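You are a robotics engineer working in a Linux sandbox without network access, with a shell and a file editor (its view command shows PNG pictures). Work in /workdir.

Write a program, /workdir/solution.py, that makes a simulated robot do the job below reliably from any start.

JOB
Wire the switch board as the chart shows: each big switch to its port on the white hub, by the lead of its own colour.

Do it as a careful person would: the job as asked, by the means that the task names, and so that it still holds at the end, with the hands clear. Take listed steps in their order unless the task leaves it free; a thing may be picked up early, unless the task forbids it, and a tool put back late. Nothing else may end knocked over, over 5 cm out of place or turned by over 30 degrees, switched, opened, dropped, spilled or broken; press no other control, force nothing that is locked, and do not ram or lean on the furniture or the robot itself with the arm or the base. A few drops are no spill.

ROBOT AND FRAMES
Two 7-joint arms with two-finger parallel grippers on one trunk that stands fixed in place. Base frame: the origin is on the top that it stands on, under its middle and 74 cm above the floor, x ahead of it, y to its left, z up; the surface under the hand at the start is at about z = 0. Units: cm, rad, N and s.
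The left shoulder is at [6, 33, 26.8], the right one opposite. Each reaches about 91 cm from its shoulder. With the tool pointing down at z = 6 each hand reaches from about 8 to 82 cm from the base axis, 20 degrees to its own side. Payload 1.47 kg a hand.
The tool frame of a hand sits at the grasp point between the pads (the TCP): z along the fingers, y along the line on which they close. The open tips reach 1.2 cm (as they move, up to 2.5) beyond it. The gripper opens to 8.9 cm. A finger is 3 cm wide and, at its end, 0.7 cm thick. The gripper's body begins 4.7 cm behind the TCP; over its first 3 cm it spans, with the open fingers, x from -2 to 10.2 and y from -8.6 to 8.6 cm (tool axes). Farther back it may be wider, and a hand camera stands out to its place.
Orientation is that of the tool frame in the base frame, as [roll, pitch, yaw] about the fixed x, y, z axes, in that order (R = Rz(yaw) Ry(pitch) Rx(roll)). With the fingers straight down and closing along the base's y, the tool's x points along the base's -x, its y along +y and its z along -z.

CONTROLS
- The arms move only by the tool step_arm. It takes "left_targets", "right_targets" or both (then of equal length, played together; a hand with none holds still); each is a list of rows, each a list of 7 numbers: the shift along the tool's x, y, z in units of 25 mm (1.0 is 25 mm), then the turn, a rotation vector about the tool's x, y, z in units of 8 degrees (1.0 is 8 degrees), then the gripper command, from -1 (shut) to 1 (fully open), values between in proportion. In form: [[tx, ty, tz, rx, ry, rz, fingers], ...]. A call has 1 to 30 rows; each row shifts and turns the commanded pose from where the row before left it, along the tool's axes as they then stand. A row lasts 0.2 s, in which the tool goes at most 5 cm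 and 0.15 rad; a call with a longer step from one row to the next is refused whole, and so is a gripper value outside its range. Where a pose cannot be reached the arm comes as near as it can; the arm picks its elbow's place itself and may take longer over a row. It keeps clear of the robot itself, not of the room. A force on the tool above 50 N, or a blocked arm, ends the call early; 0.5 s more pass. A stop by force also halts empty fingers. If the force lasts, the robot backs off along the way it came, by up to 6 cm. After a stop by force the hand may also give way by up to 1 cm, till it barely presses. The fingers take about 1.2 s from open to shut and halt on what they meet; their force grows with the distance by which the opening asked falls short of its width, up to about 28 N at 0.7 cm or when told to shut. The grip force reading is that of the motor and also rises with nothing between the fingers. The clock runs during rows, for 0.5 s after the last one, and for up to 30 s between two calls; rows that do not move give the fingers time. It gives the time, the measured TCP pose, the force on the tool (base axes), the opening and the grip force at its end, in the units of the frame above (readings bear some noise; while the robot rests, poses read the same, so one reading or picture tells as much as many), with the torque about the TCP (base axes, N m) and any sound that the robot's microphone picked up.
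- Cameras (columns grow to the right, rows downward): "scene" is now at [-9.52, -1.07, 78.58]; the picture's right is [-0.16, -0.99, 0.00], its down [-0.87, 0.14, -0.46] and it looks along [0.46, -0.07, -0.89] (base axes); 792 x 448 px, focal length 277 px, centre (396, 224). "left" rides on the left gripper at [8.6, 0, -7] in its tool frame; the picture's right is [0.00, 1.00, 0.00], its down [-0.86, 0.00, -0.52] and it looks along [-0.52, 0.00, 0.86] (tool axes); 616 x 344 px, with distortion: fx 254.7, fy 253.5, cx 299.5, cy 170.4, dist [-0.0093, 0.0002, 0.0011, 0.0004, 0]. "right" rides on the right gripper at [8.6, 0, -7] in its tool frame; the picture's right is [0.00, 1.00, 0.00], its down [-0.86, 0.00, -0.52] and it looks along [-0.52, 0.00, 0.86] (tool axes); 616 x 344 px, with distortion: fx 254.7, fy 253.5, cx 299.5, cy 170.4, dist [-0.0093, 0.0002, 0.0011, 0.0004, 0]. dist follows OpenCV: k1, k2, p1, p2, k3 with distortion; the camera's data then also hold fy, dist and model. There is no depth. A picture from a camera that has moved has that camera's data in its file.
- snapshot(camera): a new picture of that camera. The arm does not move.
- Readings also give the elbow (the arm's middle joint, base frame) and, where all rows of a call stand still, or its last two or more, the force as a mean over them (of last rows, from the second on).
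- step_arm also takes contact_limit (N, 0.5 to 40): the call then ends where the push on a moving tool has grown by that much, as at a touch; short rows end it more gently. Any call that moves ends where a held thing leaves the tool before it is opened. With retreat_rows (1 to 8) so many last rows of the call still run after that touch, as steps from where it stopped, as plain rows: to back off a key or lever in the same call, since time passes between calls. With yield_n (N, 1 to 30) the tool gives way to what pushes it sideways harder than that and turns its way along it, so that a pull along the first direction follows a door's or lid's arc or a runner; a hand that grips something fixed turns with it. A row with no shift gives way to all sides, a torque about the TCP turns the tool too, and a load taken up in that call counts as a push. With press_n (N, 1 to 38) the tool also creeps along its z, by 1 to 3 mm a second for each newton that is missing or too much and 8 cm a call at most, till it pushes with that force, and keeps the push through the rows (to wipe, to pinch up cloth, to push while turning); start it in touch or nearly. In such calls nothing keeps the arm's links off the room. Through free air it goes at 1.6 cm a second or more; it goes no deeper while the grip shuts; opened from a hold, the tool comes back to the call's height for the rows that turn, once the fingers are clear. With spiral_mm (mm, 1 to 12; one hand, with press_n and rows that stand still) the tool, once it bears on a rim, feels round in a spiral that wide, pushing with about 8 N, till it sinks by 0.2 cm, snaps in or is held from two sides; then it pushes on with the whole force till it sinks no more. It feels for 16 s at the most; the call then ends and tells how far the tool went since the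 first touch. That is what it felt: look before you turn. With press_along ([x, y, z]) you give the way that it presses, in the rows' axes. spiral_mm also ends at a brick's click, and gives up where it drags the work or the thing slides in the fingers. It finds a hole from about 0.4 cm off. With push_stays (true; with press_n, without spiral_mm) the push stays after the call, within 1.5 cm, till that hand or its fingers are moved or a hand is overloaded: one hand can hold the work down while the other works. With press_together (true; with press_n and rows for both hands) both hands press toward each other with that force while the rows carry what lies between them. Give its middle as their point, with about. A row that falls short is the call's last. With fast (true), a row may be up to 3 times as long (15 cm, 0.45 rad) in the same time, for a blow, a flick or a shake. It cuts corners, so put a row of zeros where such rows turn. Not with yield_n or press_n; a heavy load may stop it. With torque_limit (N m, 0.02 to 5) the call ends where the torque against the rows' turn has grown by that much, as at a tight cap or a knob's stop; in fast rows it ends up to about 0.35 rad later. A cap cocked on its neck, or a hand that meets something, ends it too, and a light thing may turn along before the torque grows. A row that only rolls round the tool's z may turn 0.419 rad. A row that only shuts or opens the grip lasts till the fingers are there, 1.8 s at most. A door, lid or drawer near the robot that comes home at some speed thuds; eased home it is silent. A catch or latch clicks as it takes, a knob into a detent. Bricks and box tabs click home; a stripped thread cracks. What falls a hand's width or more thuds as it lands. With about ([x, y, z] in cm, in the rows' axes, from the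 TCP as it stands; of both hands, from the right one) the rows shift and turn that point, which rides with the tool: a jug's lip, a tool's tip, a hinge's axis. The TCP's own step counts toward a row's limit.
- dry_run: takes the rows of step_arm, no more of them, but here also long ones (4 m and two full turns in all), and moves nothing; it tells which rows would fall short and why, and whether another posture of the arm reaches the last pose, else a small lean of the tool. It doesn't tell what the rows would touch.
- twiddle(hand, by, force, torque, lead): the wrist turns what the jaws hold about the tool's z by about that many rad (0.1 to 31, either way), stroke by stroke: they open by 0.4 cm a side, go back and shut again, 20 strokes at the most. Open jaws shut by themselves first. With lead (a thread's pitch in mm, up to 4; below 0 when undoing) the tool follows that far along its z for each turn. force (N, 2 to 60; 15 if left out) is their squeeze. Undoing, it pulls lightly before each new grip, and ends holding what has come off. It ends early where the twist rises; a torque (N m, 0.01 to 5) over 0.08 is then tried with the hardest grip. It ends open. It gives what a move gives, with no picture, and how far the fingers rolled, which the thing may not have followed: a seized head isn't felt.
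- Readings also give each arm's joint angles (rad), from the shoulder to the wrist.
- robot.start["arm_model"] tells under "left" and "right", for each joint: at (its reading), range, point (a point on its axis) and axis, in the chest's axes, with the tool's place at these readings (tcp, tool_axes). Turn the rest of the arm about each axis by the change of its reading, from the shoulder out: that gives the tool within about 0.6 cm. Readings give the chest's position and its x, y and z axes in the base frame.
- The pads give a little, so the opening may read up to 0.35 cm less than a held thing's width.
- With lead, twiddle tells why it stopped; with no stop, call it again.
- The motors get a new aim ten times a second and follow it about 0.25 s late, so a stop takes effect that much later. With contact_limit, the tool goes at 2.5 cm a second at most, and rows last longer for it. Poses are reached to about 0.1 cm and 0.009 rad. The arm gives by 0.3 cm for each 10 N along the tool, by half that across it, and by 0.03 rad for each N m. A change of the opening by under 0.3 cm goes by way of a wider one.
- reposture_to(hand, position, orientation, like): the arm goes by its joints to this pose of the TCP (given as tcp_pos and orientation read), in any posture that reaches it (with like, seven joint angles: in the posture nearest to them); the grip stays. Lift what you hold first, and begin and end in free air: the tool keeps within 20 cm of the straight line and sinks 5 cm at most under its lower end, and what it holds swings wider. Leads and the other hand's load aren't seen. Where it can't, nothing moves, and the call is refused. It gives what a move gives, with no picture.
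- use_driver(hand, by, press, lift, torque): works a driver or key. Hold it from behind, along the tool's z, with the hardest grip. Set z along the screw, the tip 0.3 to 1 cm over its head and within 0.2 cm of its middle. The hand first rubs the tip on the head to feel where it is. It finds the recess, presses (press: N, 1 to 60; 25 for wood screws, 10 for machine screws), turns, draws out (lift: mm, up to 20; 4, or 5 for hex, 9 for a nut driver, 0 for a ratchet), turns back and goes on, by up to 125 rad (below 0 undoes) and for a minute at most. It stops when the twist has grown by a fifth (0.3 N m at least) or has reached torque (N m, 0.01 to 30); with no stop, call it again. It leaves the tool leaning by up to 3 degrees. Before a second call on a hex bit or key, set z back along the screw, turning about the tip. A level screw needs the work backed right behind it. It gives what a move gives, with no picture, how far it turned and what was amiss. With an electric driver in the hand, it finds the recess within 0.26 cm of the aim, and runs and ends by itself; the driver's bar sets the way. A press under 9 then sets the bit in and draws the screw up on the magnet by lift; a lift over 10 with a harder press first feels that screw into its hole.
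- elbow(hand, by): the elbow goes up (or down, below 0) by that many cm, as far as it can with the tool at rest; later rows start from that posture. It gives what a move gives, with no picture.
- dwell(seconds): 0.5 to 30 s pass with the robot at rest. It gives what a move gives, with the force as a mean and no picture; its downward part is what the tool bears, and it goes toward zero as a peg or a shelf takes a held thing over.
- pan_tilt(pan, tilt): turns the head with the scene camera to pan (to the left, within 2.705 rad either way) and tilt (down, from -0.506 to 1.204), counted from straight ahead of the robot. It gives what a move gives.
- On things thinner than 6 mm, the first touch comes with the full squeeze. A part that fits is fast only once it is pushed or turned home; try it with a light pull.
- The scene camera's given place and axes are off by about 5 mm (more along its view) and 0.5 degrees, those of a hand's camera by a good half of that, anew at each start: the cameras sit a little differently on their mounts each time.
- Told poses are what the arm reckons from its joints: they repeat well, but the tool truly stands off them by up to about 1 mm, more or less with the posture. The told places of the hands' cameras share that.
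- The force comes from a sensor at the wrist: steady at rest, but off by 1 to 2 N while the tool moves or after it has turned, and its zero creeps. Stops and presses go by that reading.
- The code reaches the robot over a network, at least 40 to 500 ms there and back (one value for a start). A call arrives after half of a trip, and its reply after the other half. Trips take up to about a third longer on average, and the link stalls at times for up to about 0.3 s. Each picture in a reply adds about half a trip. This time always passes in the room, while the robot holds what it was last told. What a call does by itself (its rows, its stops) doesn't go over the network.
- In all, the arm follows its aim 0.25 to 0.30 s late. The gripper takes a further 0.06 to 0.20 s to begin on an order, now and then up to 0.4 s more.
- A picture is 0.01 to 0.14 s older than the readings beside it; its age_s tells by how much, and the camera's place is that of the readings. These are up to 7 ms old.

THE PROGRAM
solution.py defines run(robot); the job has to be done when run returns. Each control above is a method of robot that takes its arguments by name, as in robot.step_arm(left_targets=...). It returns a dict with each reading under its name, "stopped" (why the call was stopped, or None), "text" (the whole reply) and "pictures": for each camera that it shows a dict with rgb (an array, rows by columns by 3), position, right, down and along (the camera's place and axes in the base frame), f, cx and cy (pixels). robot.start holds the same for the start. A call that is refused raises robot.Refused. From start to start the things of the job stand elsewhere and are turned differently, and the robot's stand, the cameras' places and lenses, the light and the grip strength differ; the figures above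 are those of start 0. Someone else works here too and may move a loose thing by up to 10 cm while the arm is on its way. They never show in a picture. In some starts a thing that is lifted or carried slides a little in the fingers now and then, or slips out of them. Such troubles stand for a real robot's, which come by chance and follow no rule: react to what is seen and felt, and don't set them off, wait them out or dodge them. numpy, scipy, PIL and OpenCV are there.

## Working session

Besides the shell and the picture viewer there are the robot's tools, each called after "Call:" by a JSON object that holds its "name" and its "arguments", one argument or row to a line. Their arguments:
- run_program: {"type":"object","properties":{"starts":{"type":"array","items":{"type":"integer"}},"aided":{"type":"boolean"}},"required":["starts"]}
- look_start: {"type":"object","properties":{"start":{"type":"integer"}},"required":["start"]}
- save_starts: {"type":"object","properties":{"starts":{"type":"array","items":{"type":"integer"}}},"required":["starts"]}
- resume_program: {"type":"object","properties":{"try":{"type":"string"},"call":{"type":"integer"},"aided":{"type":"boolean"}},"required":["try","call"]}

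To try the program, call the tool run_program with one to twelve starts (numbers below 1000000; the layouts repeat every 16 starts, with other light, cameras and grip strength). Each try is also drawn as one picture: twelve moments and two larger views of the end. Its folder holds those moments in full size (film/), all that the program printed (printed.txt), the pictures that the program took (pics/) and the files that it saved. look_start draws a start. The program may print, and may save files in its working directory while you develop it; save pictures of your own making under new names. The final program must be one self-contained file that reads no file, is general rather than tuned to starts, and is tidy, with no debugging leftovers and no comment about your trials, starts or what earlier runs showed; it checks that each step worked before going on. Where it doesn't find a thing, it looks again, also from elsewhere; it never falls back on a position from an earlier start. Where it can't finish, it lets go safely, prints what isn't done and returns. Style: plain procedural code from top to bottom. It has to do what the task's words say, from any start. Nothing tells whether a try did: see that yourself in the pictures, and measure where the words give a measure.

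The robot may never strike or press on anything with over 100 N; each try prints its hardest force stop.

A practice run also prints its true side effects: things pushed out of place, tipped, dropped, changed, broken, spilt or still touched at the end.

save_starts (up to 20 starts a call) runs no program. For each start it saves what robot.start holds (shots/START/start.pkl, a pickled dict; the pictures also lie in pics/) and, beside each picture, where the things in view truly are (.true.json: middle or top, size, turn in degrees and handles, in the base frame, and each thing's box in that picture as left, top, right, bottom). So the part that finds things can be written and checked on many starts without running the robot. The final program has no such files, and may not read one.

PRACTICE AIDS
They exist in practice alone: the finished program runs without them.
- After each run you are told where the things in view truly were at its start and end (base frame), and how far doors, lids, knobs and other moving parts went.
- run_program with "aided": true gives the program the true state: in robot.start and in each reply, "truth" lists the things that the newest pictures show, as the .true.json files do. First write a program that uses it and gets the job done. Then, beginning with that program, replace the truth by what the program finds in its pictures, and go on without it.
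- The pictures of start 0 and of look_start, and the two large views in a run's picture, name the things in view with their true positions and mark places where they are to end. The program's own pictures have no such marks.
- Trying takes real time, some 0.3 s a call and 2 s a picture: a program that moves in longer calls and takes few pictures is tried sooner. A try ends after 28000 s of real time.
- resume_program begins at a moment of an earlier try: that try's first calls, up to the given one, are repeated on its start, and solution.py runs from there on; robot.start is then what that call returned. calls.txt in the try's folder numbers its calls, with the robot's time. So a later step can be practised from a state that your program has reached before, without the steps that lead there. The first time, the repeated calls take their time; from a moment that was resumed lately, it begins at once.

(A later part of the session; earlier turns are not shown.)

```bash
cd /workdir && sed -n 1,520p solution.py
```

```text
"""Wire the switch board as its chart shows.

The left hand is raised out of the way. The right hand finds the board, reads the chart and the
hub's labels, and then takes the ten plugs one by one from the table and pushes each into its
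socket until it snaps home. Lengths are in cm, angles in rad, forces in N; places are in the
base frame.
"""
import contextlib
import itertools

import cv2
import numpy as np
from scipy import ndimage
from scipy.optimize import least_squares, linear_sum_assignment
from scipy.spatial.transform import Rotation

UP = np.array([0.0, 0.0, 1.0])
LEVEL = np.array([1.0, 1.0, 0.0])
SIGNS = np.array(list(itertools.product((1, -1), repeat=3)))

# Each colour as seen against the table's own colour: direction (degrees) and strength.
COLOURS = {"red": (33, 0.24), "orange": (57, 0.235), "yellow": (83, 0.24),
           "green": (177, 0.16), "blue": (254, 0.29)}

# A plug along its own axis, counted from the middle of its body.
BODY = np.array([1.37, 0.6, 0.6])    # half sizes
SLEEVE_END = -2.28
PIN_TIP = 2.75
PIN_LENGTH = 1.4
CORD_RADIUS = 0.2
LEAD_LENGTH = 40.0    # between its plugs, without a pull
CIRCLE = np.array([(0, np.cos(angle), np.sin(angle)) for angle in np.arange(10) * np.pi / 5])
BODY_CORNERS = np.concatenate([SIGNS * (BODY - 0.24 + 0.24 * axis) for axis in np.eye(3)])
SLEEVE_CORNERS = np.r_[0.48 * CIRCLE + [-BODY[0], 0, 0], 0.28 * CIRCLE + [SLEEVE_END, 0, 0]]
STUB_CORNERS = np.concatenate([CORD_RADIUS * CIRCLE + [SLEEVE_END - back, 0, 0] for back in (0, 0.8)])

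# How far a fit may change a plug's pose [x, y, z, yaw, pitch, roll].
FLAT = (1, 1, 0, 0.5, 0, 0)
FREE = (1, 1, 0.5, 0.5, 0.2, 0.1)

# The board and the chart.
SOCKET_Z, BOARD_TOP = 3.3, 6.2
CAP_Z, CAP_RADIUS, CAP_SETBACK = 5.8, 2.2, 3.0
RING_RADII = (0.55, 1.12)
PORT_RADIUS = 0.25
LABEL_RISE = 1.55
CHART_LEAN = 0.45

# The arm.
SHOULDER = np.array([6.0, -33.0, 26.8])
WRIST_LENGTH = 24.7    # from the wrist to the grasp point
FOLDED, STRETCHED = 28.0, 69.0    # limits from the shoulder to the wrist, with some to spare
TRAVEL_Z = 9.5         # at this height the fingers and a held plug clear the board
FINGER_TIP, FINGER_HALF_WIDTH, FINGER_THICKNESS = 2.42, 1.6, 0.7
OFF_TABLE, OFF_CORD = 0.22, 0.48    # heights at which the finger tips clear the table, or a cord on it
GENTLE = 5.5           # a force that neither unplugs a lead nor drags the board
WIDE, AJAR, SNUG, SHUT = 8.9, 2.3, 1.15, 0.0
FINGER_CORNERS = SIGNS * [FINGER_HALF_WIDTH, AJAR / 2 + FINGER_THICKNESS, FINGER_TIP]
HAND_CORNERS = np.r_[FINGER_CORNERS, SIGNS * [1.0, 3.0, 1.6], SIGNS * [1.0, 5.0, 0.1] + [0, 0, -3.7],
                     SIGNS * [6.1, 6.0, 1.5] + [4.1, 0, -6.2]]
POSTURE = [-1.15, 0.6, 2.1, 2.2, -0.5, 1.3]    # the first six joints, far from all their stops

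# Edges of a wide open finger in the tool frame, with y counted from the pad.
FINGER_EDGES = [((1.62, 0.27, 0.9), (1.62, 0.52, 0.9)), ((0.9, 0.05, 1.16), (-0.9, 0.05, 1.16)),
                ((-1.57, 0.05, 0.6), (-1.57, 0.05, -1.2)), ((1.62, 0.65, -0.1), (1.62, 0.65, 0.8))]

# Places from which the hand looks for plugs: ahead and left of the board's middle, height, lean.
LOOKOUTS = [(-15, -3, 25, 0), (-10, -16, 18, 0), (-10, 14, 18, 0), (-5, 2, 16, 0), (-17, -3, 25, -0.4)]
ATTEMPTS = 50


# ---------------------------------------------------------------- geometry and pictures

def heading(yaw):
    return np.array([np.cos(yaw), np.sin(yaw), 0.0])


def leftward(yaw):
    return np.array([-np.sin(yaw), np.cos(yaw), 0.0])


def wrap(angle):
    return (angle + np.pi) % (2 * np.pi) - np.pi


def turn(rotvec):
    return Rotation.from_rotvec(rotvec).as_matrix()


def tool_axes(yaw, lean=0.0):
    """Fingers down, the camera looking toward yaw; lean tips the fingers ahead."""
    return turn([0, 0, yaw]) @ turn([0, -lean, 0]) @ np.diag([-1.0, 1.0, -1.0])


def make_view(picture):
    return {"rgb": np.asarray(picture["rgb"], np.float32),
            "at": np.array(picture["position"], float),
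            "axes": np.array([picture["right"], picture["down"], picture["along"]], float).T,
            "focal": np.array([picture["f"], picture.get("fy", picture["f"])]),
            "centre": np.array([picture["cx"], picture["cy"]]),
            "dist": np.array(picture.get("dist", np.zeros(5)), float)}


def project(view, points):
    local = (np.asarray(points, float) - view["at"]) @ view["axes"]
    depth = np.maximum(local[..., 2], 0.3 * np.hypot(local[..., 0], local[..., 1]) + 1e-6)
    x, y = local[..., 0] / depth, local[..., 1] / depth
    k1, k2, p1, p2, k3 = view["dist"]
    r = x * x + y * y
    gain = 1 + r * (k1 + r * (k2 + r * k3))
    bent = np.stack([x * gain + 2 * p1 * x * y + p2 * (r + 2 * x * x),
                     y * gain + p1 * (r + 2 * y * y) + 2 * p2 * x * y], -1)
    return bent * view["focal"] + view["centre"]


def rays(view, pixels):
    flat = ((np.asarray(pixels, float) - view["centre"]) / view["focal"]).reshape(-1, 1, 2)
    flat = cv2.undistortPoints(flat, np.eye(3), view["dist"]).reshape(-1, 2)
    out = np.c_[flat, np.ones(len(flat))] @ view["axes"].T
    out /= np.linalg.norm(out, axis=1, keepdims=True)
    return out.reshape(np.shape(pixels)[:-1] + (3,))


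def point_at_height(view, pixel, height):
    ray = rays(view, pixel)
    return view["at"] + ray * (height - view["at"][2]) / ray[2]


def grid(origin, across, down, span_across, span_down, step):
    """Points of a plane, laid out like a picture."""
    a = np.arange(span_across[0], span_across[1] + step / 2, step)
    b = np.arange(span_down[0], span_down[1] + step / 2, step)
    return origin + a[None, :, None] * across + b[:, None, None] * down


def sample(view, layer, points, outside=0.0):
    """What a layer of the picture shows at a two-dimensional array of points."""
    pixels = project(view, points).astype(np.float32)
    return cv2.remap(layer, pixels[..., 0], pixels[..., 1], cv2.INTER_LINEAR,
                     borderValue=(outside,) * 3)


def table_colour(view, middle):
    seen = sample(view, view["rgb"], grid(middle, heading(0), leftward(0), (-6, 6), (-20, 20), 0.5))
    return np.median(seen[seen.max(axis=2) > 60], axis=0)


def add_colours(view, table, blur=0.6):
    """Adds, for each lead colour, the share of every pixel that shows it. More blur sees into deeper shade."""
    smooth = cv2.GaussianBlur(view["rgb"], (0, 0), blur)
    share = (smooth + 1) / table
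    share /= share.sum(axis=2, keepdims=True)
    a = (share[..., 0] - share[..., 1]) / np.sqrt(2)
    b = (share[..., 0] + share[..., 1] - 2 * share[..., 2]) / np.sqrt(6)
    view["tint"] = np.hypot(a, b).astype(np.float32)
    view["grey"] = view["rgb"].mean(axis=2)
    nearest = np.argmin([abs(wrap(np.arctan2(b, a) - np.radians(way))) for way, _ in COLOURS.values()], 0)
    lit = np.clip((blur * np.ptp(smooth, axis=2) - 6) / 4.8, 0, 1)
    for index, (colour, (_, strength)) in enumerate(COLOURS.items()):
        amount = np.clip(2 * view["tint"] / strength - 0.5, 0, 1)
        view[colour] = (amount * lit * (nearest == index)).astype(np.float32)
    view["fingers"] = ((smooth.max(axis=2) < 0.55 * table.mean()) & (view["tint"] < 0.12)).astype(np.float32)
    view["fingers"][:round(view["centre"][1])] = 0
    return view


def peak(scores):
    """Row and column of the highest score, finer than a cell, and that score."""
    row, col = np.unravel_index(np.argmax(scores), scores.shape)
    blobs, _ = ndimage.label(scores > scores[row, col] - 0.1)
    weight = (scores - scores[row, col] + 0.1) * (blobs == blobs[row, col])
    return np.array(ndimage.center_of_mass(weight)), scores[row, col]


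# ---------------------------------------------------------------- the board and the chart

def find_switch_row(view):
    """Rough places of the five switches' sockets from their round caps, or None."""
    step = 0.25
    points = grid(CAP_Z * UP, leftward(0), heading(0), (-50, 55), (20, 75), step)
    caps = {}
    for colour in COLOURS:
        radius = ndimage.distance_transform_edt(sample(view, view[colour], points) > 0.4) * step
        radius = ndimage.gaussian_filter(radius, 1.5)
        tops = (radius == ndimage.maximum_filter(radius, 15)) & (abs(radius - CAP_RADIUS) < 1.0)
        caps[colour] = points[tops][np.argsort(abs(radius[tops] - CAP_RADIUS))[:4]]
    best, row = 0.8, None
    for choice in itertools.product(*caps.values()):
        choice = np.array(choice)
        if np.diff(np.sort(choice[:, 1])).min() > 2 * CAP_RADIUS:
            yaw = row_yaw(choice)
            scatter = np.std(choice @ heading(yaw))
            if scatter < best:
                best, row = scatter, choice - CAP_SETBACK * heading(yaw) + (SOCKET_Z - CAP_Z) * UP
    return None if row is None else dict(zip(COLOURS, row))


def row_yaw(points):
    """The direction into the face on which a row of sockets lies."""
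    points = np.array(list(points))
    return -np.arctan(np.polyfit(points[:, 1], points[:, 0], 1)[0])


def face_patch(place, yaw, half_width, half_height, step):
    return grid(place, -leftward(yaw), -UP, (-half_width, half_width), (-half_height, half_height), step)


def caps_in_place(view, sockets, yaw):
    """False if a hand's view shows that the switches' caps are not behind these sockets."""
    shown = []
    for colour in COLOURS:
        cap = sockets[colour] + CAP_SETBACK * heading(yaw) + (CAP_Z - SOCKET_Z) * UP
        rim = cap + 0.75 * CAP_RADIUS * CIRCLE[:, ::-1]
        shown += [share > 0.05 for point, share in zip(rim, sample(view, view[colour], rim[None])[0])
                  if in_clear_view(view, point, 3)]
    return len(shown) < 6 or np.mean(shown) > 0.75


def disc(radius, half_size, step):
    span = np.arange(-half_size, half_size + step / 2, step)
    return np.clip((radius - np.hypot(*np.meshgrid(span, span))) / 0.12 + 0.5, 0, 1).astype(np.float32)


def match_pattern(patch, pattern, faintest):
    """How like a pattern each part of a patch is, up to 1; a part of fainter contrast scores less."""
    even = np.full_like(pattern, 1 / pattern.size)
    mean, square = [cv2.matchTemplate(layer, even, cv2.TM_CCORR) for layer in (patch, patch ** 2)]
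    agreement = cv2.matchTemplate(patch, even * (pattern - pattern.mean()) / pattern.std(), cv2.TM_CCORR)
    return agreement / np.sqrt(np.maximum(square - mean ** 2, faintest ** 2))


def in_clear_view(view, place, margin=25):
    """Whether a place shows in a hand's picture, some pixels away from its edges and from the fingers."""
    pixel = project(view, place)
    across, down = pixel - view["centre"]
    hidden = down > 50 - margin and abs(across) < 20 + 13 * view["gap"] + 0.6 * down + 6 * margin
    return not hidden and (pixel > margin).all() and (pixel + margin < view["grey"].shape[::-1]).all()


def find_socket(view, place, yaw, name, reach, narrow=False):
    """The pixel of a socket near a place: a switch's ring, named by its colour, or a numbered port.

    With narrow, only as much of a ring is used as shows between the fingers."""
    step = 0.025
    if name not in COLOURS:
        size, layer = 0.45, view["grey"] / 40
        pattern = -disc(PORT_RADIUS, size, step)
    else:
        size, layer = 1.4, view[name]
        pattern = disc(RING_RADII[1], size, step) - disc(RING_RADII[0], size, step)
    patch = sample(view, layer, face_patch(place, yaw, reach + size, reach + size, step))
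    if narrow and name in COLOURS:
        side = round((size - BODY[1]) / step)
        patch, pattern = patch[:, side:-side], pattern[:, side:-side]
    (row, col), score = peak(match_pattern(patch, pattern, 0.15))
    if score < 0.7:
        return None
    return project(view, place - (col * step - reach) * leftward(yaw) - (row * step - reach) * UP)


def find_ports(view, place, yaw):
    """The pixels of the hub's evenly spaced ports around a place, left to right, or None."""
    step, size = 0.05, 0.5
    points = face_patch(place, yaw, 10.5, 1.3, step)
    patch = sample(view, view["grey"], points)
    scores = match_pattern(patch, -disc(PORT_RADIUS, size, step), 6)
    rim = round(size / step)
    tops = (scores == ndimage.maximum_filter(scores, 31)) & (scores > 0.7)
    spots = points[rim:-rim, rim:-rim][tops][np.argsort(-scores[tops])[:8]]
    for row in itertools.combinations(sorted(spots, key=lambda spot: -spot[1]), len(COLOURS)):
        if np.ptp(np.diff(row, axis=0), axis=0).max() < 0.25:
            pixels = [find_socket(view, spot, yaw, number, 0.2) for number, spot in enumerate(row)]
            if all(pixel is not None for pixel in pixels):
                return pixels
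    return None


def word_shape(patch):
    """The dark lettering of an upright patch, without its frame and brought to one size, or None."""
    ink = np.clip(1 - patch / max(np.percentile(patch, 80), 1), 0, 1)
    ink = np.maximum(ink - ndimage.maximum_filter(ink, (1, 7)).min(axis=0), 0)
    ink = np.maximum(ink - ndimage.grey_opening(ink, (1, ink.shape[1] // 3)), 0)
    parts, _ = ndimage.label(ink > 0.5 * np.percentile(ink, 98))
    height, width = ink.shape
    letters = [(rows, cols) for rows, cols in ndimage.find_objects(parts)
               if rows.start < height / 2 < rows.stop and rows.stop - rows.start > 0.25 * height
               and cols.start > 0 and cols.stop < width]
    if not letters:
        return None
    top, bottom = np.median([(rows.start, rows.stop) for rows, _ in letters], axis=0).astype(int)
    word = ink[top:bottom, min(c.start for _, c in letters):max(c.stop for _, c in letters)]
    word = cv2.GaussianBlur(cv2.resize(word, (64, 16), interpolation=cv2.INTER_AREA), (0, 0), 1.0)
    word -= word.mean()
    return word.ravel() / np.linalg.norm(word)


def chart_words(view, place, yaw):
    """For each colour, the word that the chart behind a place shows right of its drawn lead, or None."""
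    right, down = -leftward(yaw), -np.cos(CHART_LEAN) * UP - np.sin(CHART_LEAN) * heading(yaw)
    points = grid(place * LEVEL + 10 * heading(yaw), right, down, (-28, 22), (-28, -5.5), 0.1)
    ends = []
    for colour in COLOURS:
        drawn = points[ndimage.binary_opening(sample(view, view[colour], points) > 0.3, iterations=2)]
        if len(drawn) == 0:
            return None
        ends.append(drawn[drawn @ right > np.max(drawn @ right) - 1.6].mean(axis=0))
    if np.ptp(np.array(ends) @ right) > 2:
        return None
    words = [word_shape(sample(view, view["grey"], grid(end, right, down, (1.6, 12.6), (-1.3, 1.3), 0.05)))
             for end in ends]
    return None if any(word is None for word in words) else dict(zip(COLOURS, words))


def match_labels(words, view, ports, yaw):
    """For each colour, the number of the port whose label is the chart's word, or None."""
    half = np.linalg.norm(ports[1] - ports[0]) / 2
    labels = [word_shape(sample(view, view["grey"], face_patch(port + LABEL_RISE * UP, yaw, half, 0.65, 0.02)))
              for port in ports]
    if any(label is None for label in labels):
        return None
    likeness = np.array(list(words.values())) @ np.array(labels).T
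    rows, cols = linear_sum_assignment(-likeness)
    if likeness[rows, cols].mean() < 0.5 or (likeness.argmax(axis=1) == cols).sum() < len(cols) - 1:
        return None
    return dict(zip(words, cols))


# ---------------------------------------------------------------- where a hand's camera sits

def mounted(view, error):
    """A hand's view with its camera shifted and turned on the mount (tool axes)."""
    axes = view["tool"][1]
    return dict(view, at=view["told"][0] + axes @ error[:3], axes=turn(axes @ error[3:]) @ view["told"][1])


def finger_outline(views):
    """Points on the open fingers' edges, the pixels at which they show, and the edges' normals."""
    view = views[0]
    place, axes = view["tool"]
    light = cv2.GaussianBlur(np.max([v["grey"] for v in views], axis=0), (0, 0), 0.7)
    points, normals = [], []
    for side, edge in itertools.product((1, -1), FINGER_EDGES):
        line = place + ((np.linspace(*edge, 6) + [0, view["gap"] / 2, 0]) * [1, side, 1]) @ axes.T
        du, dv = np.diff(project(view, line[[0, -1]]), axis=0)[0]
        points += list(line)
        normals += [np.array([-dv, du]) / np.hypot(du, dv)] * len(line)
    points, normals = np.array(points), np.array(normals)
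    pixels = project(view, points)
    middles = np.repeat([half.mean(axis=0) for half in np.split(pixels, 2)], len(pixels) // 2, axis=0)
    normals *= np.sign(((pixels - middles) * normals).sum(axis=1))[:, None]

    def contrast(at):
        outer, inner = [ndimage.map_coordinates(light, np.moveaxis(at + s * normals, -1, 0)[::-1], order=1)
                        for s in (1, -1)]
        return outer - inner

    shifts = np.array(list(itertools.product(np.arange(-0.8, 0.81, 0.07), repeat=3)))
    tried = project(view, points + shifts[:, None])
    pixels = tried[np.argmax(np.minimum(contrast(tried), 40).sum(axis=1))]
    offsets = np.arange(-3, 3.01, 0.2)
    profile = contrast(pixels + offsets[:, None, None] * normals)
    weight = np.maximum(profile - 0.6 * profile.max(axis=0), 1e-9)
    return points, pixels + (offsets @ weight / weight.sum(axis=0))[:, None] * normals, normals


def fit_mount(views, sightings, sockets):
    """The camera's error on its mount and the sockets' places, from the fingers' outline and
    from sightings (view, socket's name, pixel) of the sockets, which lie in one level row."""
    points, pixels, normals = finger_outline(views)
    names = list(sockets)
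    yaw = row_yaw(sockets.values())
    places = np.array(list(sockets.values()))

    def row(x):
        return {name: x[7] * heading(x[6]) + offset * leftward(x[6]) + SOCKET_Z * UP
                for name, offset in zip(names, x[8:])}

    def misfit(x):
        at = row(x)
        edges = ((project(mounted(views[0], x[:6]), points) - pixels) * normals).sum(axis=1)
        seen = [project(mounted(view, x[:6]), at[name]) - pixel for view, name, pixel in sightings]
        return np.concatenate([edges, *seen, x[:3] / 0.5, x[3:6] / 0.006])

    start = np.r_[np.zeros(6), yaw, np.mean(places @ heading(yaw)), places @ leftward(yaw)]
    fit = least_squares(misfit, start, loss="soft_l1")
    return fit.x[:6], row(fit.x), np.sqrt(np.mean(fit.fun ** 2))


# ---------------------------------------------------------------- seeing plugs
# A plug's pose is [x, y, z, yaw, pitch, roll]; its pin points along yaw and rises with pitch.

def plug_axes(plug):
    return Rotation.from_euler("ZYX", [plug[3], -plug[4], plug[5]]).as_matrix()


def outside(corners, pixels):
    """How far pixels lie outside the convex outline of some corners; below 0 is inside."""
    hull = cv2.convexHull(corners.astype(np.float32), returnPoints=False)[:, 0]
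    edges = corners[np.roll(hull, -1)] - corners[hull]
    normals = edges[:, ::-1] * [1, -1] / np.maximum(np.linalg.norm(edges, axis=1, keepdims=True), 1e-9)
    return (normals @ pixels.T - (normals * corners[hull]).sum(axis=1, keepdims=True)).max(axis=0)


def plug_outline(view, plug, pixels, parts=(BODY_CORNERS, SLEEVE_CORNERS, STUB_CORNERS)):
    axes = plug_axes(plug)
    return np.min([outside(project(view, plug[:3] + part @ axes.T), pixels) for part in parts], axis=0)


def pixels_per_cm(view, place):
    return view["focal"][0] / max((place - view["at"]) @ view["axes"][:, 2], 1.0)


def window(view, colour, place):
    """The pixels around a place, how much each shows a colour, and how freely it could."""
    corners = project(view, place + np.array(list(itertools.product((-3.4, 3.4), (-3.4, 3.4), (-1, 1)))))
    size = view["grey"].shape[::-1]
    (left, top), (right, bottom) = np.clip([corners.min(axis=0), corners.max(axis=0)], 0, size).astype(int)
    rows, cols = np.mgrid[top:bottom, left:right].reshape(2, -1)
    own = view[colour][rows, cols]
    hidden = cv2.dilate(np.max([view[name] for name in [*COLOURS, "fingers"] if name != colour], axis=0), None)
    return np.c_[cols, rows].astype(float), own, np.maximum(1 - hidden[rows, cols], own > 0.8)


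def plug_misfit(view, plug, seen):
    pixels, own, free = seen
    return (np.clip(0.5 - plug_outline(view, plug, pixels) / 2, 0, 1) - own) * (0.15 + 0.85 * free)


def fit_plug(views, colour, plug, slack):
    """The pose near a given one whose outline fits best; slack is how far each part may stray."""
    windows = []
    for view in views:
        pixels, own, free = window(view, colour, plug[:3])
        near = plug_outline(view, plug, pixels) < 0.8 * pixels_per_cm(view, plug[:3])
        windows.append((pixels[near], own[near], free[near]))
    spread = np.diag(slack)[np.flatnonzero(slack)]

    def misfit(x):
        return np.concatenate([x, *(plug_misfit(view, plug + x @ spread, seen) for view, seen in zip(views, windows))])

    return plug + least_squares(misfit, np.zeros(len(spread)), x_scale=0.3, ftol=1e-4, max_nfev=25).x @ spread


def plug_score(view, colour, plug):
    """From 0 to 1, how surely a view shows a plug of this colour in this pose."""
    pixels, own, free = window(view, colour, plug[:3])
    scale = pixels_per_cm(view, plug[:3])
    body = plug_outline(view, plug, pixels, [BODY_CORNERS]) / scale
    whole = plug_outline(view, plug, pixels) / scale
    inner, tail, rim = body < -0.08, (whole < 0) & (body > 0), (whole > 0.2) & (whole < 0.7)
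    if inner.sum() < 0.8 * scale ** 2:
        return 0.0
    filled, tailed, spilt = [(own[part].sum() + 0.5) / (free[part].sum() + 1) for part in (inner, tail, rim)]
    return min(filled, 2.2 * own[inner].mean(), 0.4 + tailed, 1.3 - 1.2 * spilt, 1.0)


def has_cord(view, colour, plug):
    """Whether a cord of its colour goes on behind a plug."""
    behind = np.array([[plug[:3] - distance * heading(plug[3] + bend) for bend in np.arange(-1.2, 1.2, 0.02)]
                       for distance in np.arange(4.5, 8, 0.25)])
    return (sample(view, view[colour], behind).max(axis=1) > 0.3).sum() >= 8


def find_plugs(view, colour, points):
    """The plugs of a colour that lie on a level grid of points, the surest first."""
    step = np.linalg.norm(points[0, 1] - points[0, 0])
    own = (sample(view, view[colour], points) > 0.55).astype(np.uint8)
    brush = cv2.getStructuringElement(cv2.MORPH_ELLIPSE, (round(0.4 / step) * 2 + 1,) * 2)
    solid = cv2.morphologyEx(own, cv2.MORPH_CLOSE, brush) & (sample(view, view["tint"], points) > 0.07)
    width = cv2.GaussianBlur(cv2.distanceTransform(solid, cv2.DIST_L2, 5) * step, (0, 0), 0.25 / step)
    plugs = []
    for _ in range(14):
        place, half_width = points[np.unravel_index(np.argmax(width), width.shape)], width.max()
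        if half_width < 0.33:
            break
        width[np.linalg.norm(points - place, axis=2) < max(0.8, 1.5 * half_width)] = 0
        if half_width > 1.7:
            continue
        seen = window(view, colour, place)
        tries = [np.r_[place + shift * heading(yaw), yaw, 0, 0]
                 for yaw in np.arange(-np.pi, np.pi, np.pi / 9) for shift in (-0.4, 0.4)]
        tries.sort(key=lambda plug: np.sum(plug_misfit(view, plug, seen) ** 2))
        other_way = next(plug for plug in tries if abs(wrap(plug[3] - tries[0][3])) > 1)
        plug = min((fit_plug([view], colour, start, FLAT) for start in (tries[0], other_way)),
                   key=lambda plug: np.sum(plug_misfit(view, plug, seen) ** 2))
        score = plug_score(view, colour, plug)
        if score > 0.75 and has_cord(view, colour, plug) and all(
                np.linalg.norm(plug[:3] - other[:3]) > 1.0 for _, other in plugs):
            plugs.append((score, plug))
            width[(abs((points - plug[:3]) @ plug_axes(plug)) < [2.4, 0.9, 1]).all(axis=2)] = 0
    return [plug for _, plug in sorted(plugs, key=lambda found: -found[0])]


def find_pieces(views, level):
    """Points over a level grid and, for each colour, at which of them the views agree on that colour."""
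    points = level + np.arange(CORD_RADIUS, 4.5, 0.2)[:, None, None, None] * UP
    shown, hidden = dict.fromkeys(COLOURS, 0), 0
    for view in views:
        pixels = project(view, np.concatenate(points)).astype(np.float32)
        hidden += cv2.remap(view["fingers"], pixels, None, cv2.INTER_NEAREST, borderValue=1)
        for name in COLOURS:
            shown[name] += 1 * (cv2.remap(view[name], pixels, None, cv2.INTER_LINEAR) > 0.4)
    return points, {name: ((count >= 2) & (count + hidden >= len(views))).reshape(points.shape[:3])
                    for name, count in shown.items()}


def find_clutter(views, colour, plug):
    """Points around a plug that other pieces of leads fill, and whether each piece is thicker than a cord."""
    views = [dict(view, **{name: cv2.erode(view[name], None) for name in COLOURS}) for view in views]
    for view in views:
        pixels = window(view, colour, plug[:3])[0]
        cols, rows = pixels[plug_outline(view, plug, pixels) < 2].astype(int).T
        view[colour][rows, cols] = 0
    level = grid(plug[:3] * LEVEL, heading(plug[3]), leftward(plug[3]), (-9, 9), (-8, 8), 0.15)
    points, pieces = find_pieces(views, level)
    along, across, _ = np.moveaxis((points - plug[:3]) @ plug_axes(plug), -1, 0)
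    pieces[colour] &= (along > SLEEVE_END) | (abs(across) > 0.3 - 0.25 * along)
    filled = np.any(list(pieces.values()), axis=0)
    solid = np.any([ndimage.binary_opening(piece, np.ones((2, 5, 5))) for piece in pieces.values()], axis=0)
    return points[filled], solid[filled]
```

```bash
cd /workdir && sed -n 520,880p solution.py
```

```text
    return points[filled], solid[filled]


def find_cord(views, colour, start):
    """Straight stretches of a cord that lie low. For each: a pose like a plug's that points toward
    a start, about how far that is along the cord, and how much else lies where the fingers would go."""
    step = 0.2
    level = grid(start * LEVEL, heading(0), leftward(0), (-26, 14), (-20, 20), step)
    points, pieces = find_pieces(views, level)
    filled = np.any(list(pieces.values()), axis=(0, 1))
    toll = step * np.select([pieces[colour].any(axis=0), ndimage.binary_dilation(filled)], [1, 3], 6)
    ways = 6 * np.maximum(np.linalg.norm(level - start * LEVEL, axis=2) - 3, 0)
    for _ in range(len(level)):
        ways = np.minimum(ways, ndimage.minimum_filter(ways, 3) + toll)
    low = np.nonzero(pieces[colour] & (points[..., 2] < 1.5))
    cord, ways, others = points[low], ways[low[1:]], level[filled]
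    stretches = []
    for place, way in zip(cord[::15], ways[::15]):
        near = cord[np.linalg.norm(cord - place, axis=1) < FINGER_HALF_WIDTH]
        middle = near.mean(axis=0)
        spread, axes = np.linalg.eigh(np.cov(near[:, :2].T, bias=True))
        if spread[1] > 0.5 and spread[0] < 0.1:
            yaw = np.arctan2(*axes[::-1, 1] * np.sign((start - middle)[:2] @ axes[:, 1]))
            along, across, _ = abs((others - middle) @ turn(yaw * UP)).T
            crowd = np.sum((along < 1.8) & (across > 0.5) & (across < 1.8)) * step ** 2
            stretches.append((np.r_[middle[:2], CORD_RADIUS, yaw, 0, 0], way - ways.min() + 3, crowd))
    return stretches


# ---------------------------------------------------------------- moving and looking
# A pose is a place and a matrix of tool axes. The dict job holds the robot and what is known so far.

def read_pose(reply, hand="right"):
    return (np.array(reply[hand + "_tcp_pos"], float),
            Rotation.from_euler("xyz", reply[hand + "_orientation"]).as_matrix())


def rows_through(poses, gap, step):
    rows = []
    for (place, axes), (goal, goal_axes) in zip(poses, poses[1:]):
        rotvec = Rotation.from_matrix(axes.T @ goal_axes).as_rotvec()
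        count = int(max(np.linalg.norm(goal - place) / step, np.linalg.norm(rotvec) / 0.14)) + 1
        for index in range(count):
            shift = (goal - place) @ axes @ turn(rotvec * index / count) / count
            rows.append(np.r_[shift / 2.5, rotvec / count / np.radians(8), 2 * gap / WIDE - 1].tolist())
    return rows


def move(job, *poses, step=3.5, **options):
    """Takes the right hand through some poses; False if it was stopped on the way."""
    rows = rows_through([read_pose(job["now"]), *poses], job["gap"], step)
    for first in range(0, len(rows), 30):
        job["now"] = job["robot"].step_arm(right_targets=rows[first:first + 30], **options)
        job["heard"] += "".join(job["now"]["text"].split("heard")[1:])
        if job["now"]["stopped"]:
            return False
    return True


def strain(job):
    return np.linalg.norm(job["now"]["right_wrist_force"])


def ease(job, *poses):
    """Moves slowly, and only while little pushes or pulls at the hand; False if it was stopped."""
    return move(job, *poses, step=0.35, contact_limit=max(GENTLE - strain(job), 2))


def nudge(job, shift, **options):
    place, axes = read_pose(job["now"])
    return move(job, (place + shift, axes), **options)


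def set_gap(job, gap):
    job["gap"] = gap
    nudge(job, np.zeros(3))
    return job["now"]["right_finger_gap"]


def settle(job, pose, point=np.zeros(3)):
    """Trims the hand's pose until a point of the tool frame is where that pose puts it."""
    for _ in range(3):
        place, axes = read_pose(job["now"])
        error = pose[0] + pose[1] @ point - place - axes @ point
        if np.linalg.norm(error) > 0.6 or np.linalg.norm(axes - pose[1]) > 0.1:
            return False
        if np.linalg.norm(error @ axes * [0.4, 1, 1]) < 0.06 or strain(job) > 3:
            break
        nudge(job, error)
    return True


def wrist_span(place, axes):
    return np.linalg.norm(place - WRIST_LENGTH * axes[..., 2] - SHOULDER, axis=-1)


def reaching(place, axes, hinge=None):
    """The tool's axes at a place, tipped about a hinge just so far that the arm is neither stretched nor folded."""
    if hinge is None:
        hinge = np.cross(place - SHOULDER, UP)
    angles = np.linspace(-0.7, 0.7, 71)
    tipped = turn(np.outer(angles, hinge) / np.linalg.norm(hinge)) @ axes
    spans = wrist_span(place, tipped)
    return tipped[np.argmin(abs(spans - np.clip(spans, FOLDED, STRETCHED)) + 14 * abs(angles))]


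def above(pose):
    return pose[0] * LEVEL + max(pose[0][2], TRAVEL_Z) * UP, pose[1]


def travel(job, pose, **options):
    """Takes the hand over a pose at travel height, turning it the way round that the wrist allows."""
    poses = [above(read_pose(job["now"])), above(pose)]
    yaws = [wrap(np.arctan2(-axes[1, 0], -axes[0, 0]) + 1.2) - 1.2 for _, axes in poses]
    if np.ptp(yaws) > 2:
        middle = (poses[0][0] + poses[1][0]) / 2
        poses.insert(1, (middle, reaching(middle, tool_axes(np.mean(yaws)))))
    return move(job, *poses, **options)


def carry(job, pose):
    """Travels with a lead in the hand; False if a cord holds it back."""
    return travel(job, pose, contact_limit=max(GENTLE - strain(job), 2)) and strain(job) < GENTLE


def reset_posture(job):
    """Brings the elbow to where no joint is near its stop, with the hand staying in its pose."""
    like = [*POSTURE, float(np.clip(job["now"]["right_joint angles"][6], -1.9, 1.9))]
    with contextlib.suppress(job["robot"].Refused):
        job["now"] = job["robot"].reposture_to(hand="right", position=job["now"]["right_tcp_pos"],
                                               orientation=job["now"]["right_orientation"], like=like)


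def steady_arm(job):
    """Resets the posture if the upper arm is nearly upright, where small moves make the joints swing."""
    if abs(job["now"]["right_joint angles"][1]) < 0.45:
        reset_posture(job)


def go_home(job):
    travel(job, (by_board(job, *LOOKOUTS[0][:3]), tool_axes(job["yaw"])))
    reset_posture(job)


def look(job):
    view = make_view(job["robot"].snapshot(camera="right")["pictures"]["right"])
    view.update(told=(view["at"], view["axes"]), tool=read_pose(job["now"]), gap=job["now"]["right_finger_gap"])
    if job["table"] is None:
        job["table"] = table_colour(view, view["tool"][0] * LEVEL)
    return add_colours(mounted(view, job["mount"]), job["table"])


def look_from(job, place, yaw, lean=0.0):
    travel(job, (place, reaching(place, tool_axes(yaw, lean))))
    return look(job)


def look_around(job, place, yaw):
    """Three pictures of what lies under a place: from its right, from its left and from behind."""
    beside = [place + 5 * heading(yaw) + left * leftward(yaw) + UP for left in (-8, 8)]
    return [look_from(job, side, yaw, -0.35) for side in beside] + [look_from(job, place, yaw)]


def look_at_board(job, ahead, left, height, lean):
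    """A picture from a place that is counted from the middle of the board's face."""
    return look_from(job, by_board(job, ahead, left, height), job["yaw"], lean)


def by_board(job, ahead, left, height):
    ends = sorted(job["sockets"].values(), key=lambda place: place[1])
    return (ends[0] + ends[-1]) / 2 * LEVEL + ahead * heading(job["yaw"]) + left * leftward(job["yaw"]) + height * UP


def past_face(job, points):
    """How far points lie beyond the board's face; below 0 is in front of it."""
    return (points - by_board(job, 0, 0, 0)) @ heading(job["yaw"])


def out_of_the_open(job, points):
    """How far points lie outside the free part of the table, in front of the board and away from the arm's foot."""
    offsets = (points - by_board(job, -18, 0, 0)) @ turn(job["yaw"] * UP)
    by_foot = np.maximum(FOLDED + 1 - np.linalg.norm((points - SHOULDER) * LEVEL, axis=-1), 0)
    return np.maximum(abs(offsets[..., :2]) - [10, 20], 0).sum(axis=-1) + 2 * by_foot


# ---------------------------------------------------------------- getting to know the board

def raise_left_hand(job):
    place, axes = read_pose(job["now"], "left")
    rows = rows_through([(place, axes), (place * LEVEL + 56 * UP, axes)], AJAR, 3.5)
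    job["now"] = job["robot"].step_arm(left_targets=rows)


def find_board(job):
    """Notes roughly where the switches are, from the head's camera; False if it doesn't see them."""
    robot = job["robot"]
    picture = robot.start["pictures"]["scene"]
    for pan in (None, 0.0, 0.3, -0.3):
        if pan is not None:
            move(job, (SHOULDER + [30, 0, 3], tool_axes(-0.5)))
            robot.pan_tilt(pan=pan, tilt=1.0)
            picture = robot.snapshot(camera="scene")["pictures"]["scene"]
        view = make_view(picture)
        row = find_switch_row(add_colours(view, table_colour(view, 25 * heading(0))))
        if row is not None:
            job.update(sockets=row, yaw=row_yaw(row.values()))
            return True
    return False


def measure_board(job, aside):
    """Measures all ten sockets and the camera's mount. Gives a close view of the hub, or None."""
    sockets = {colour: job["sockets"][colour] for colour in COLOURS}
    lefts = np.sort([(place - by_board(job, 0, 0, 0)) @ leftward(job["yaw"]) for place in sockets.values()])
    hub = lefts[np.argmax(np.diff(lefts)):][:2].mean()
    views = [look_at_board(job, -13, aside, 24, 0.2), look_at_board(job, -13, aside, 13, 0.5),
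             look_at_board(job, -3, hub + aside / 2, 11, 0.5)]
    rings = {colour: find_socket(views[1], place, job["yaw"], colour, 2.0) for colour, place in sockets.items()}
    if any(pixel is None for pixel in rings.values()):
        return None
    sockets = {colour: point_at_height(views[1], pixel, SOCKET_Z) for colour, pixel in rings.items()}
    mount, sockets, _ = fit_mount(views, [(views[1], *ring) for ring in rings.items()], sockets)
    rough = {"sockets": sockets, "yaw": row_yaw(sockets.values())}
    close = mounted(views[2], mount)
    ports = find_ports(close, by_board(rough, 0, hub, SOCKET_Z), rough["yaw"])
    if ports is None:
        return None
    sockets.update(enumerate(point_at_height(close, pixel, SOCKET_Z) for pixel in ports))
    sightings = [(view, name, find_socket(mounted(view, mount), place, rough["yaw"], name, 0.8))
                 for view in views for name, place in sockets.items() if in_clear_view(view, place)]
    sightings = [seen for seen in sightings if seen[2] is not None]
    mount, sockets, scatter = fit_mount(views, sightings, sockets)
    if scatter > 0.8 or {name for _, name, _ in sightings} != set(sockets):
        return None
    job.update(mount=mount, sockets=sockets, yaw=row_yaw(sockets.values()))
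    return mounted(views[2], mount)


def read_wiring(job):
    """The colour of the lead that belongs in each socket, or None."""
    go_home(job)
    for aside in (0, -3, 3, -6):
        hub_view = measure_board(job, aside)
        if hub_view is None:
            continue
        ports = [job["sockets"][number] for number in range(len(COLOURS))]
        words = chart_words(look_at_board(job, -10, aside - 5, 24, 0.9), np.mean(ports, axis=0), job["yaw"])
        numbers = words and match_labels(words, hub_view, ports, job["yaw"])
        if numbers:
            return {socket: colour for colour, number in numbers.items() for socket in (colour, int(number))}
    return None


def shift_sockets(job, seen):
    """Moves all the sockets' places as one, so that some of them come to where they were seen."""
    old, new = np.array([job["sockets"][name] for name in seen]), np.array(list(seen.values()))
    spokes = old - old.mean(axis=0)
    angle = np.cross(spokes, new - new.mean(axis=0))[:, 2].sum() / (np.sum(spokes ** 2) + 10)
    job["sockets"] = {name: new.mean(axis=0) + turn(angle * UP) @ (place - old.mean(axis=0))
                      for name, place in job["sockets"].items()}
    job["yaw"] += angle


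def follow_board(job):
    """Finds the board anew: by its caps if they have moved, then by its outermost empty sockets."""
    for left in (-3, 7, -13):
        view = look_at_board(job, -15, left, 25, 0.4)
        if caps_in_place(view, job["sockets"], job["yaw"]):
            break
        row = find_switch_row(view)
        if row is not None:
            shift_sockets(job, row)
            break
    empty = open_sockets(job, *COLOURS)
    seen = {}
    for name in empty[:1] + empty[1:][-1:]:
        place = job["sockets"][name]
        view = look_from(job, place - 3 * heading(job["yaw"]) + 8 * UP, job["yaw"], 0.5)
        pixel = find_socket(view, place, job["yaw"], name, 1.2)
        if pixel is not None:
            seen[name] = point_at_height(view, pixel, SOCKET_Z)
    if seen:
        shift_sockets(job, seen)


# ---------------------------------------------------------------- choosing a plug and a grip

def open_sockets(job, *colours):
    """The sockets that still lack the leads of some colours, from left to right."""
    names = [name for name, wanted in job["wiring"].items() if wanted in colours and name not in job["seated"]]
    return sorted(names, key=lambda name: -job["sockets"][name][1])


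def loose_plugs(job, view, colour, points):
    """The plugs of a colour that a view shows on a level grid of points, without those that are plugged in."""
    seated = [seated_plug(job, name) for name, wanted in job["wiring"].items() if wanted == colour]
    return [plug for plug in find_plugs(view, colour, points) if past_face(job, plug[:3]) < -0.5
            and all(plug_outline(view, other, project(view, plug[None, :3]))[0] > 1 for other in seated)]


def seated_plug(job, name):
    return np.r_[job["sockets"][name] - (PIN_TIP - PIN_LENGTH) * heading(job["yaw"]), job["yaw"], 0, 0]


def rate_lead(job, colour, plugs):
    """The cost of working on a lead now, which of its loose plugs to take, and the socket for that plug.

    A begun lead is finished first; then come those before the hub, where all cords will cross.
    The plug with the shorter way goes first, unless it would pass its own lead's other end."""
    names = open_sockets(job, colour)
    cost = 60 * len(names) + 30 * (len(names) - len(plugs)) + 2 * job["setbacks"][colour] ** 2
    cost += np.mean([abs(plug[1] - job["sockets"][len(COLOURS) // 2][1]) for plug in plugs])
    plugs = sorted(plugs, key=lambda plug: -plug[1])
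    if len(plugs) < len(names):
        names.sort(key=lambda name: abs(job["sockets"][name][1] - plugs[0][1]))
    ways = [abs(job["sockets"][name][1] - plug[1]) for name, plug in zip(names, plugs)]
    first = int(np.argmin(ways))
    if len(plugs) == 2 and (job["sockets"][names[first]][1] - plugs[1 - first][1]) * (1 - 2 * first) < 3:
        first = 1 - first
    first = (first + job["setbacks"][colour] // 2) % len(plugs)
    return cost, colour, plugs[first], names[first]


def choose_plug(job):
    """Looks over the table. Gives the colour, the pose and the socket of the plug to take next, or None."""
    go_home(job)
    choices, unseen = [], {colour for colour in COLOURS if open_sockets(job, colour)}
    for lookout in np.roll(LOOKOUTS, -(sum(job["setbacks"].values()) // 2), axis=0):
        view = look_at_board(job, *lookout)
        if not caps_in_place(view, job["sockets"], job["yaw"]):
            follow_board(job)
        points = grid(by_board(job, 0, 0, BODY[2]), leftward(job["yaw"]), heading(job["yaw"]), (-45, 45), (-42, 0), 0.1)
        for colour in sorted(unseen):
            count = len(open_sockets(job, colour))
            plugs = loose_plugs(job, view, colour, points)[:count]
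            if plugs:
                choices.append(rate_lead(job, colour, plugs))
                job["last_seen"][colour] = max(plugs, key=lambda plug: np.linalg.norm(plug - choices[-1][2]))
            if len(plugs) == count:
                unseen.remove(colour)
        if not unseen:
            break
    return min(choices, key=lambda choice: choice[0])[1:] if choices else None


def hand_yaw(plug):
    """The hand's yaw over a plug: the plug's own, or the opposite where the wrist can't turn so far."""
    outward = plug[:3] - SHOULDER
    yaw = wrap(plug[3])
    if yaw > np.arctan2(outward[1], outward[0]) + 0.1:
        return yaw - np.pi
    return yaw + np.pi if yaw < -2.9 else yaw


def inspect_plug(job, colour, plug):
    """Looks at a plug from close by. Gives its pose and the clutter around it, or None."""
    views = look_around(job, plug[:3] * LEVEL + TRAVEL_Z * UP, hand_yaw(plug))
    near = grid(plug[:3], leftward(0), heading(0), (-4, 4), (-4, 4), 0.1)
    for view in views[::-1]:
        found = loose_plugs(job, view, colour, near)
        if not found:
```

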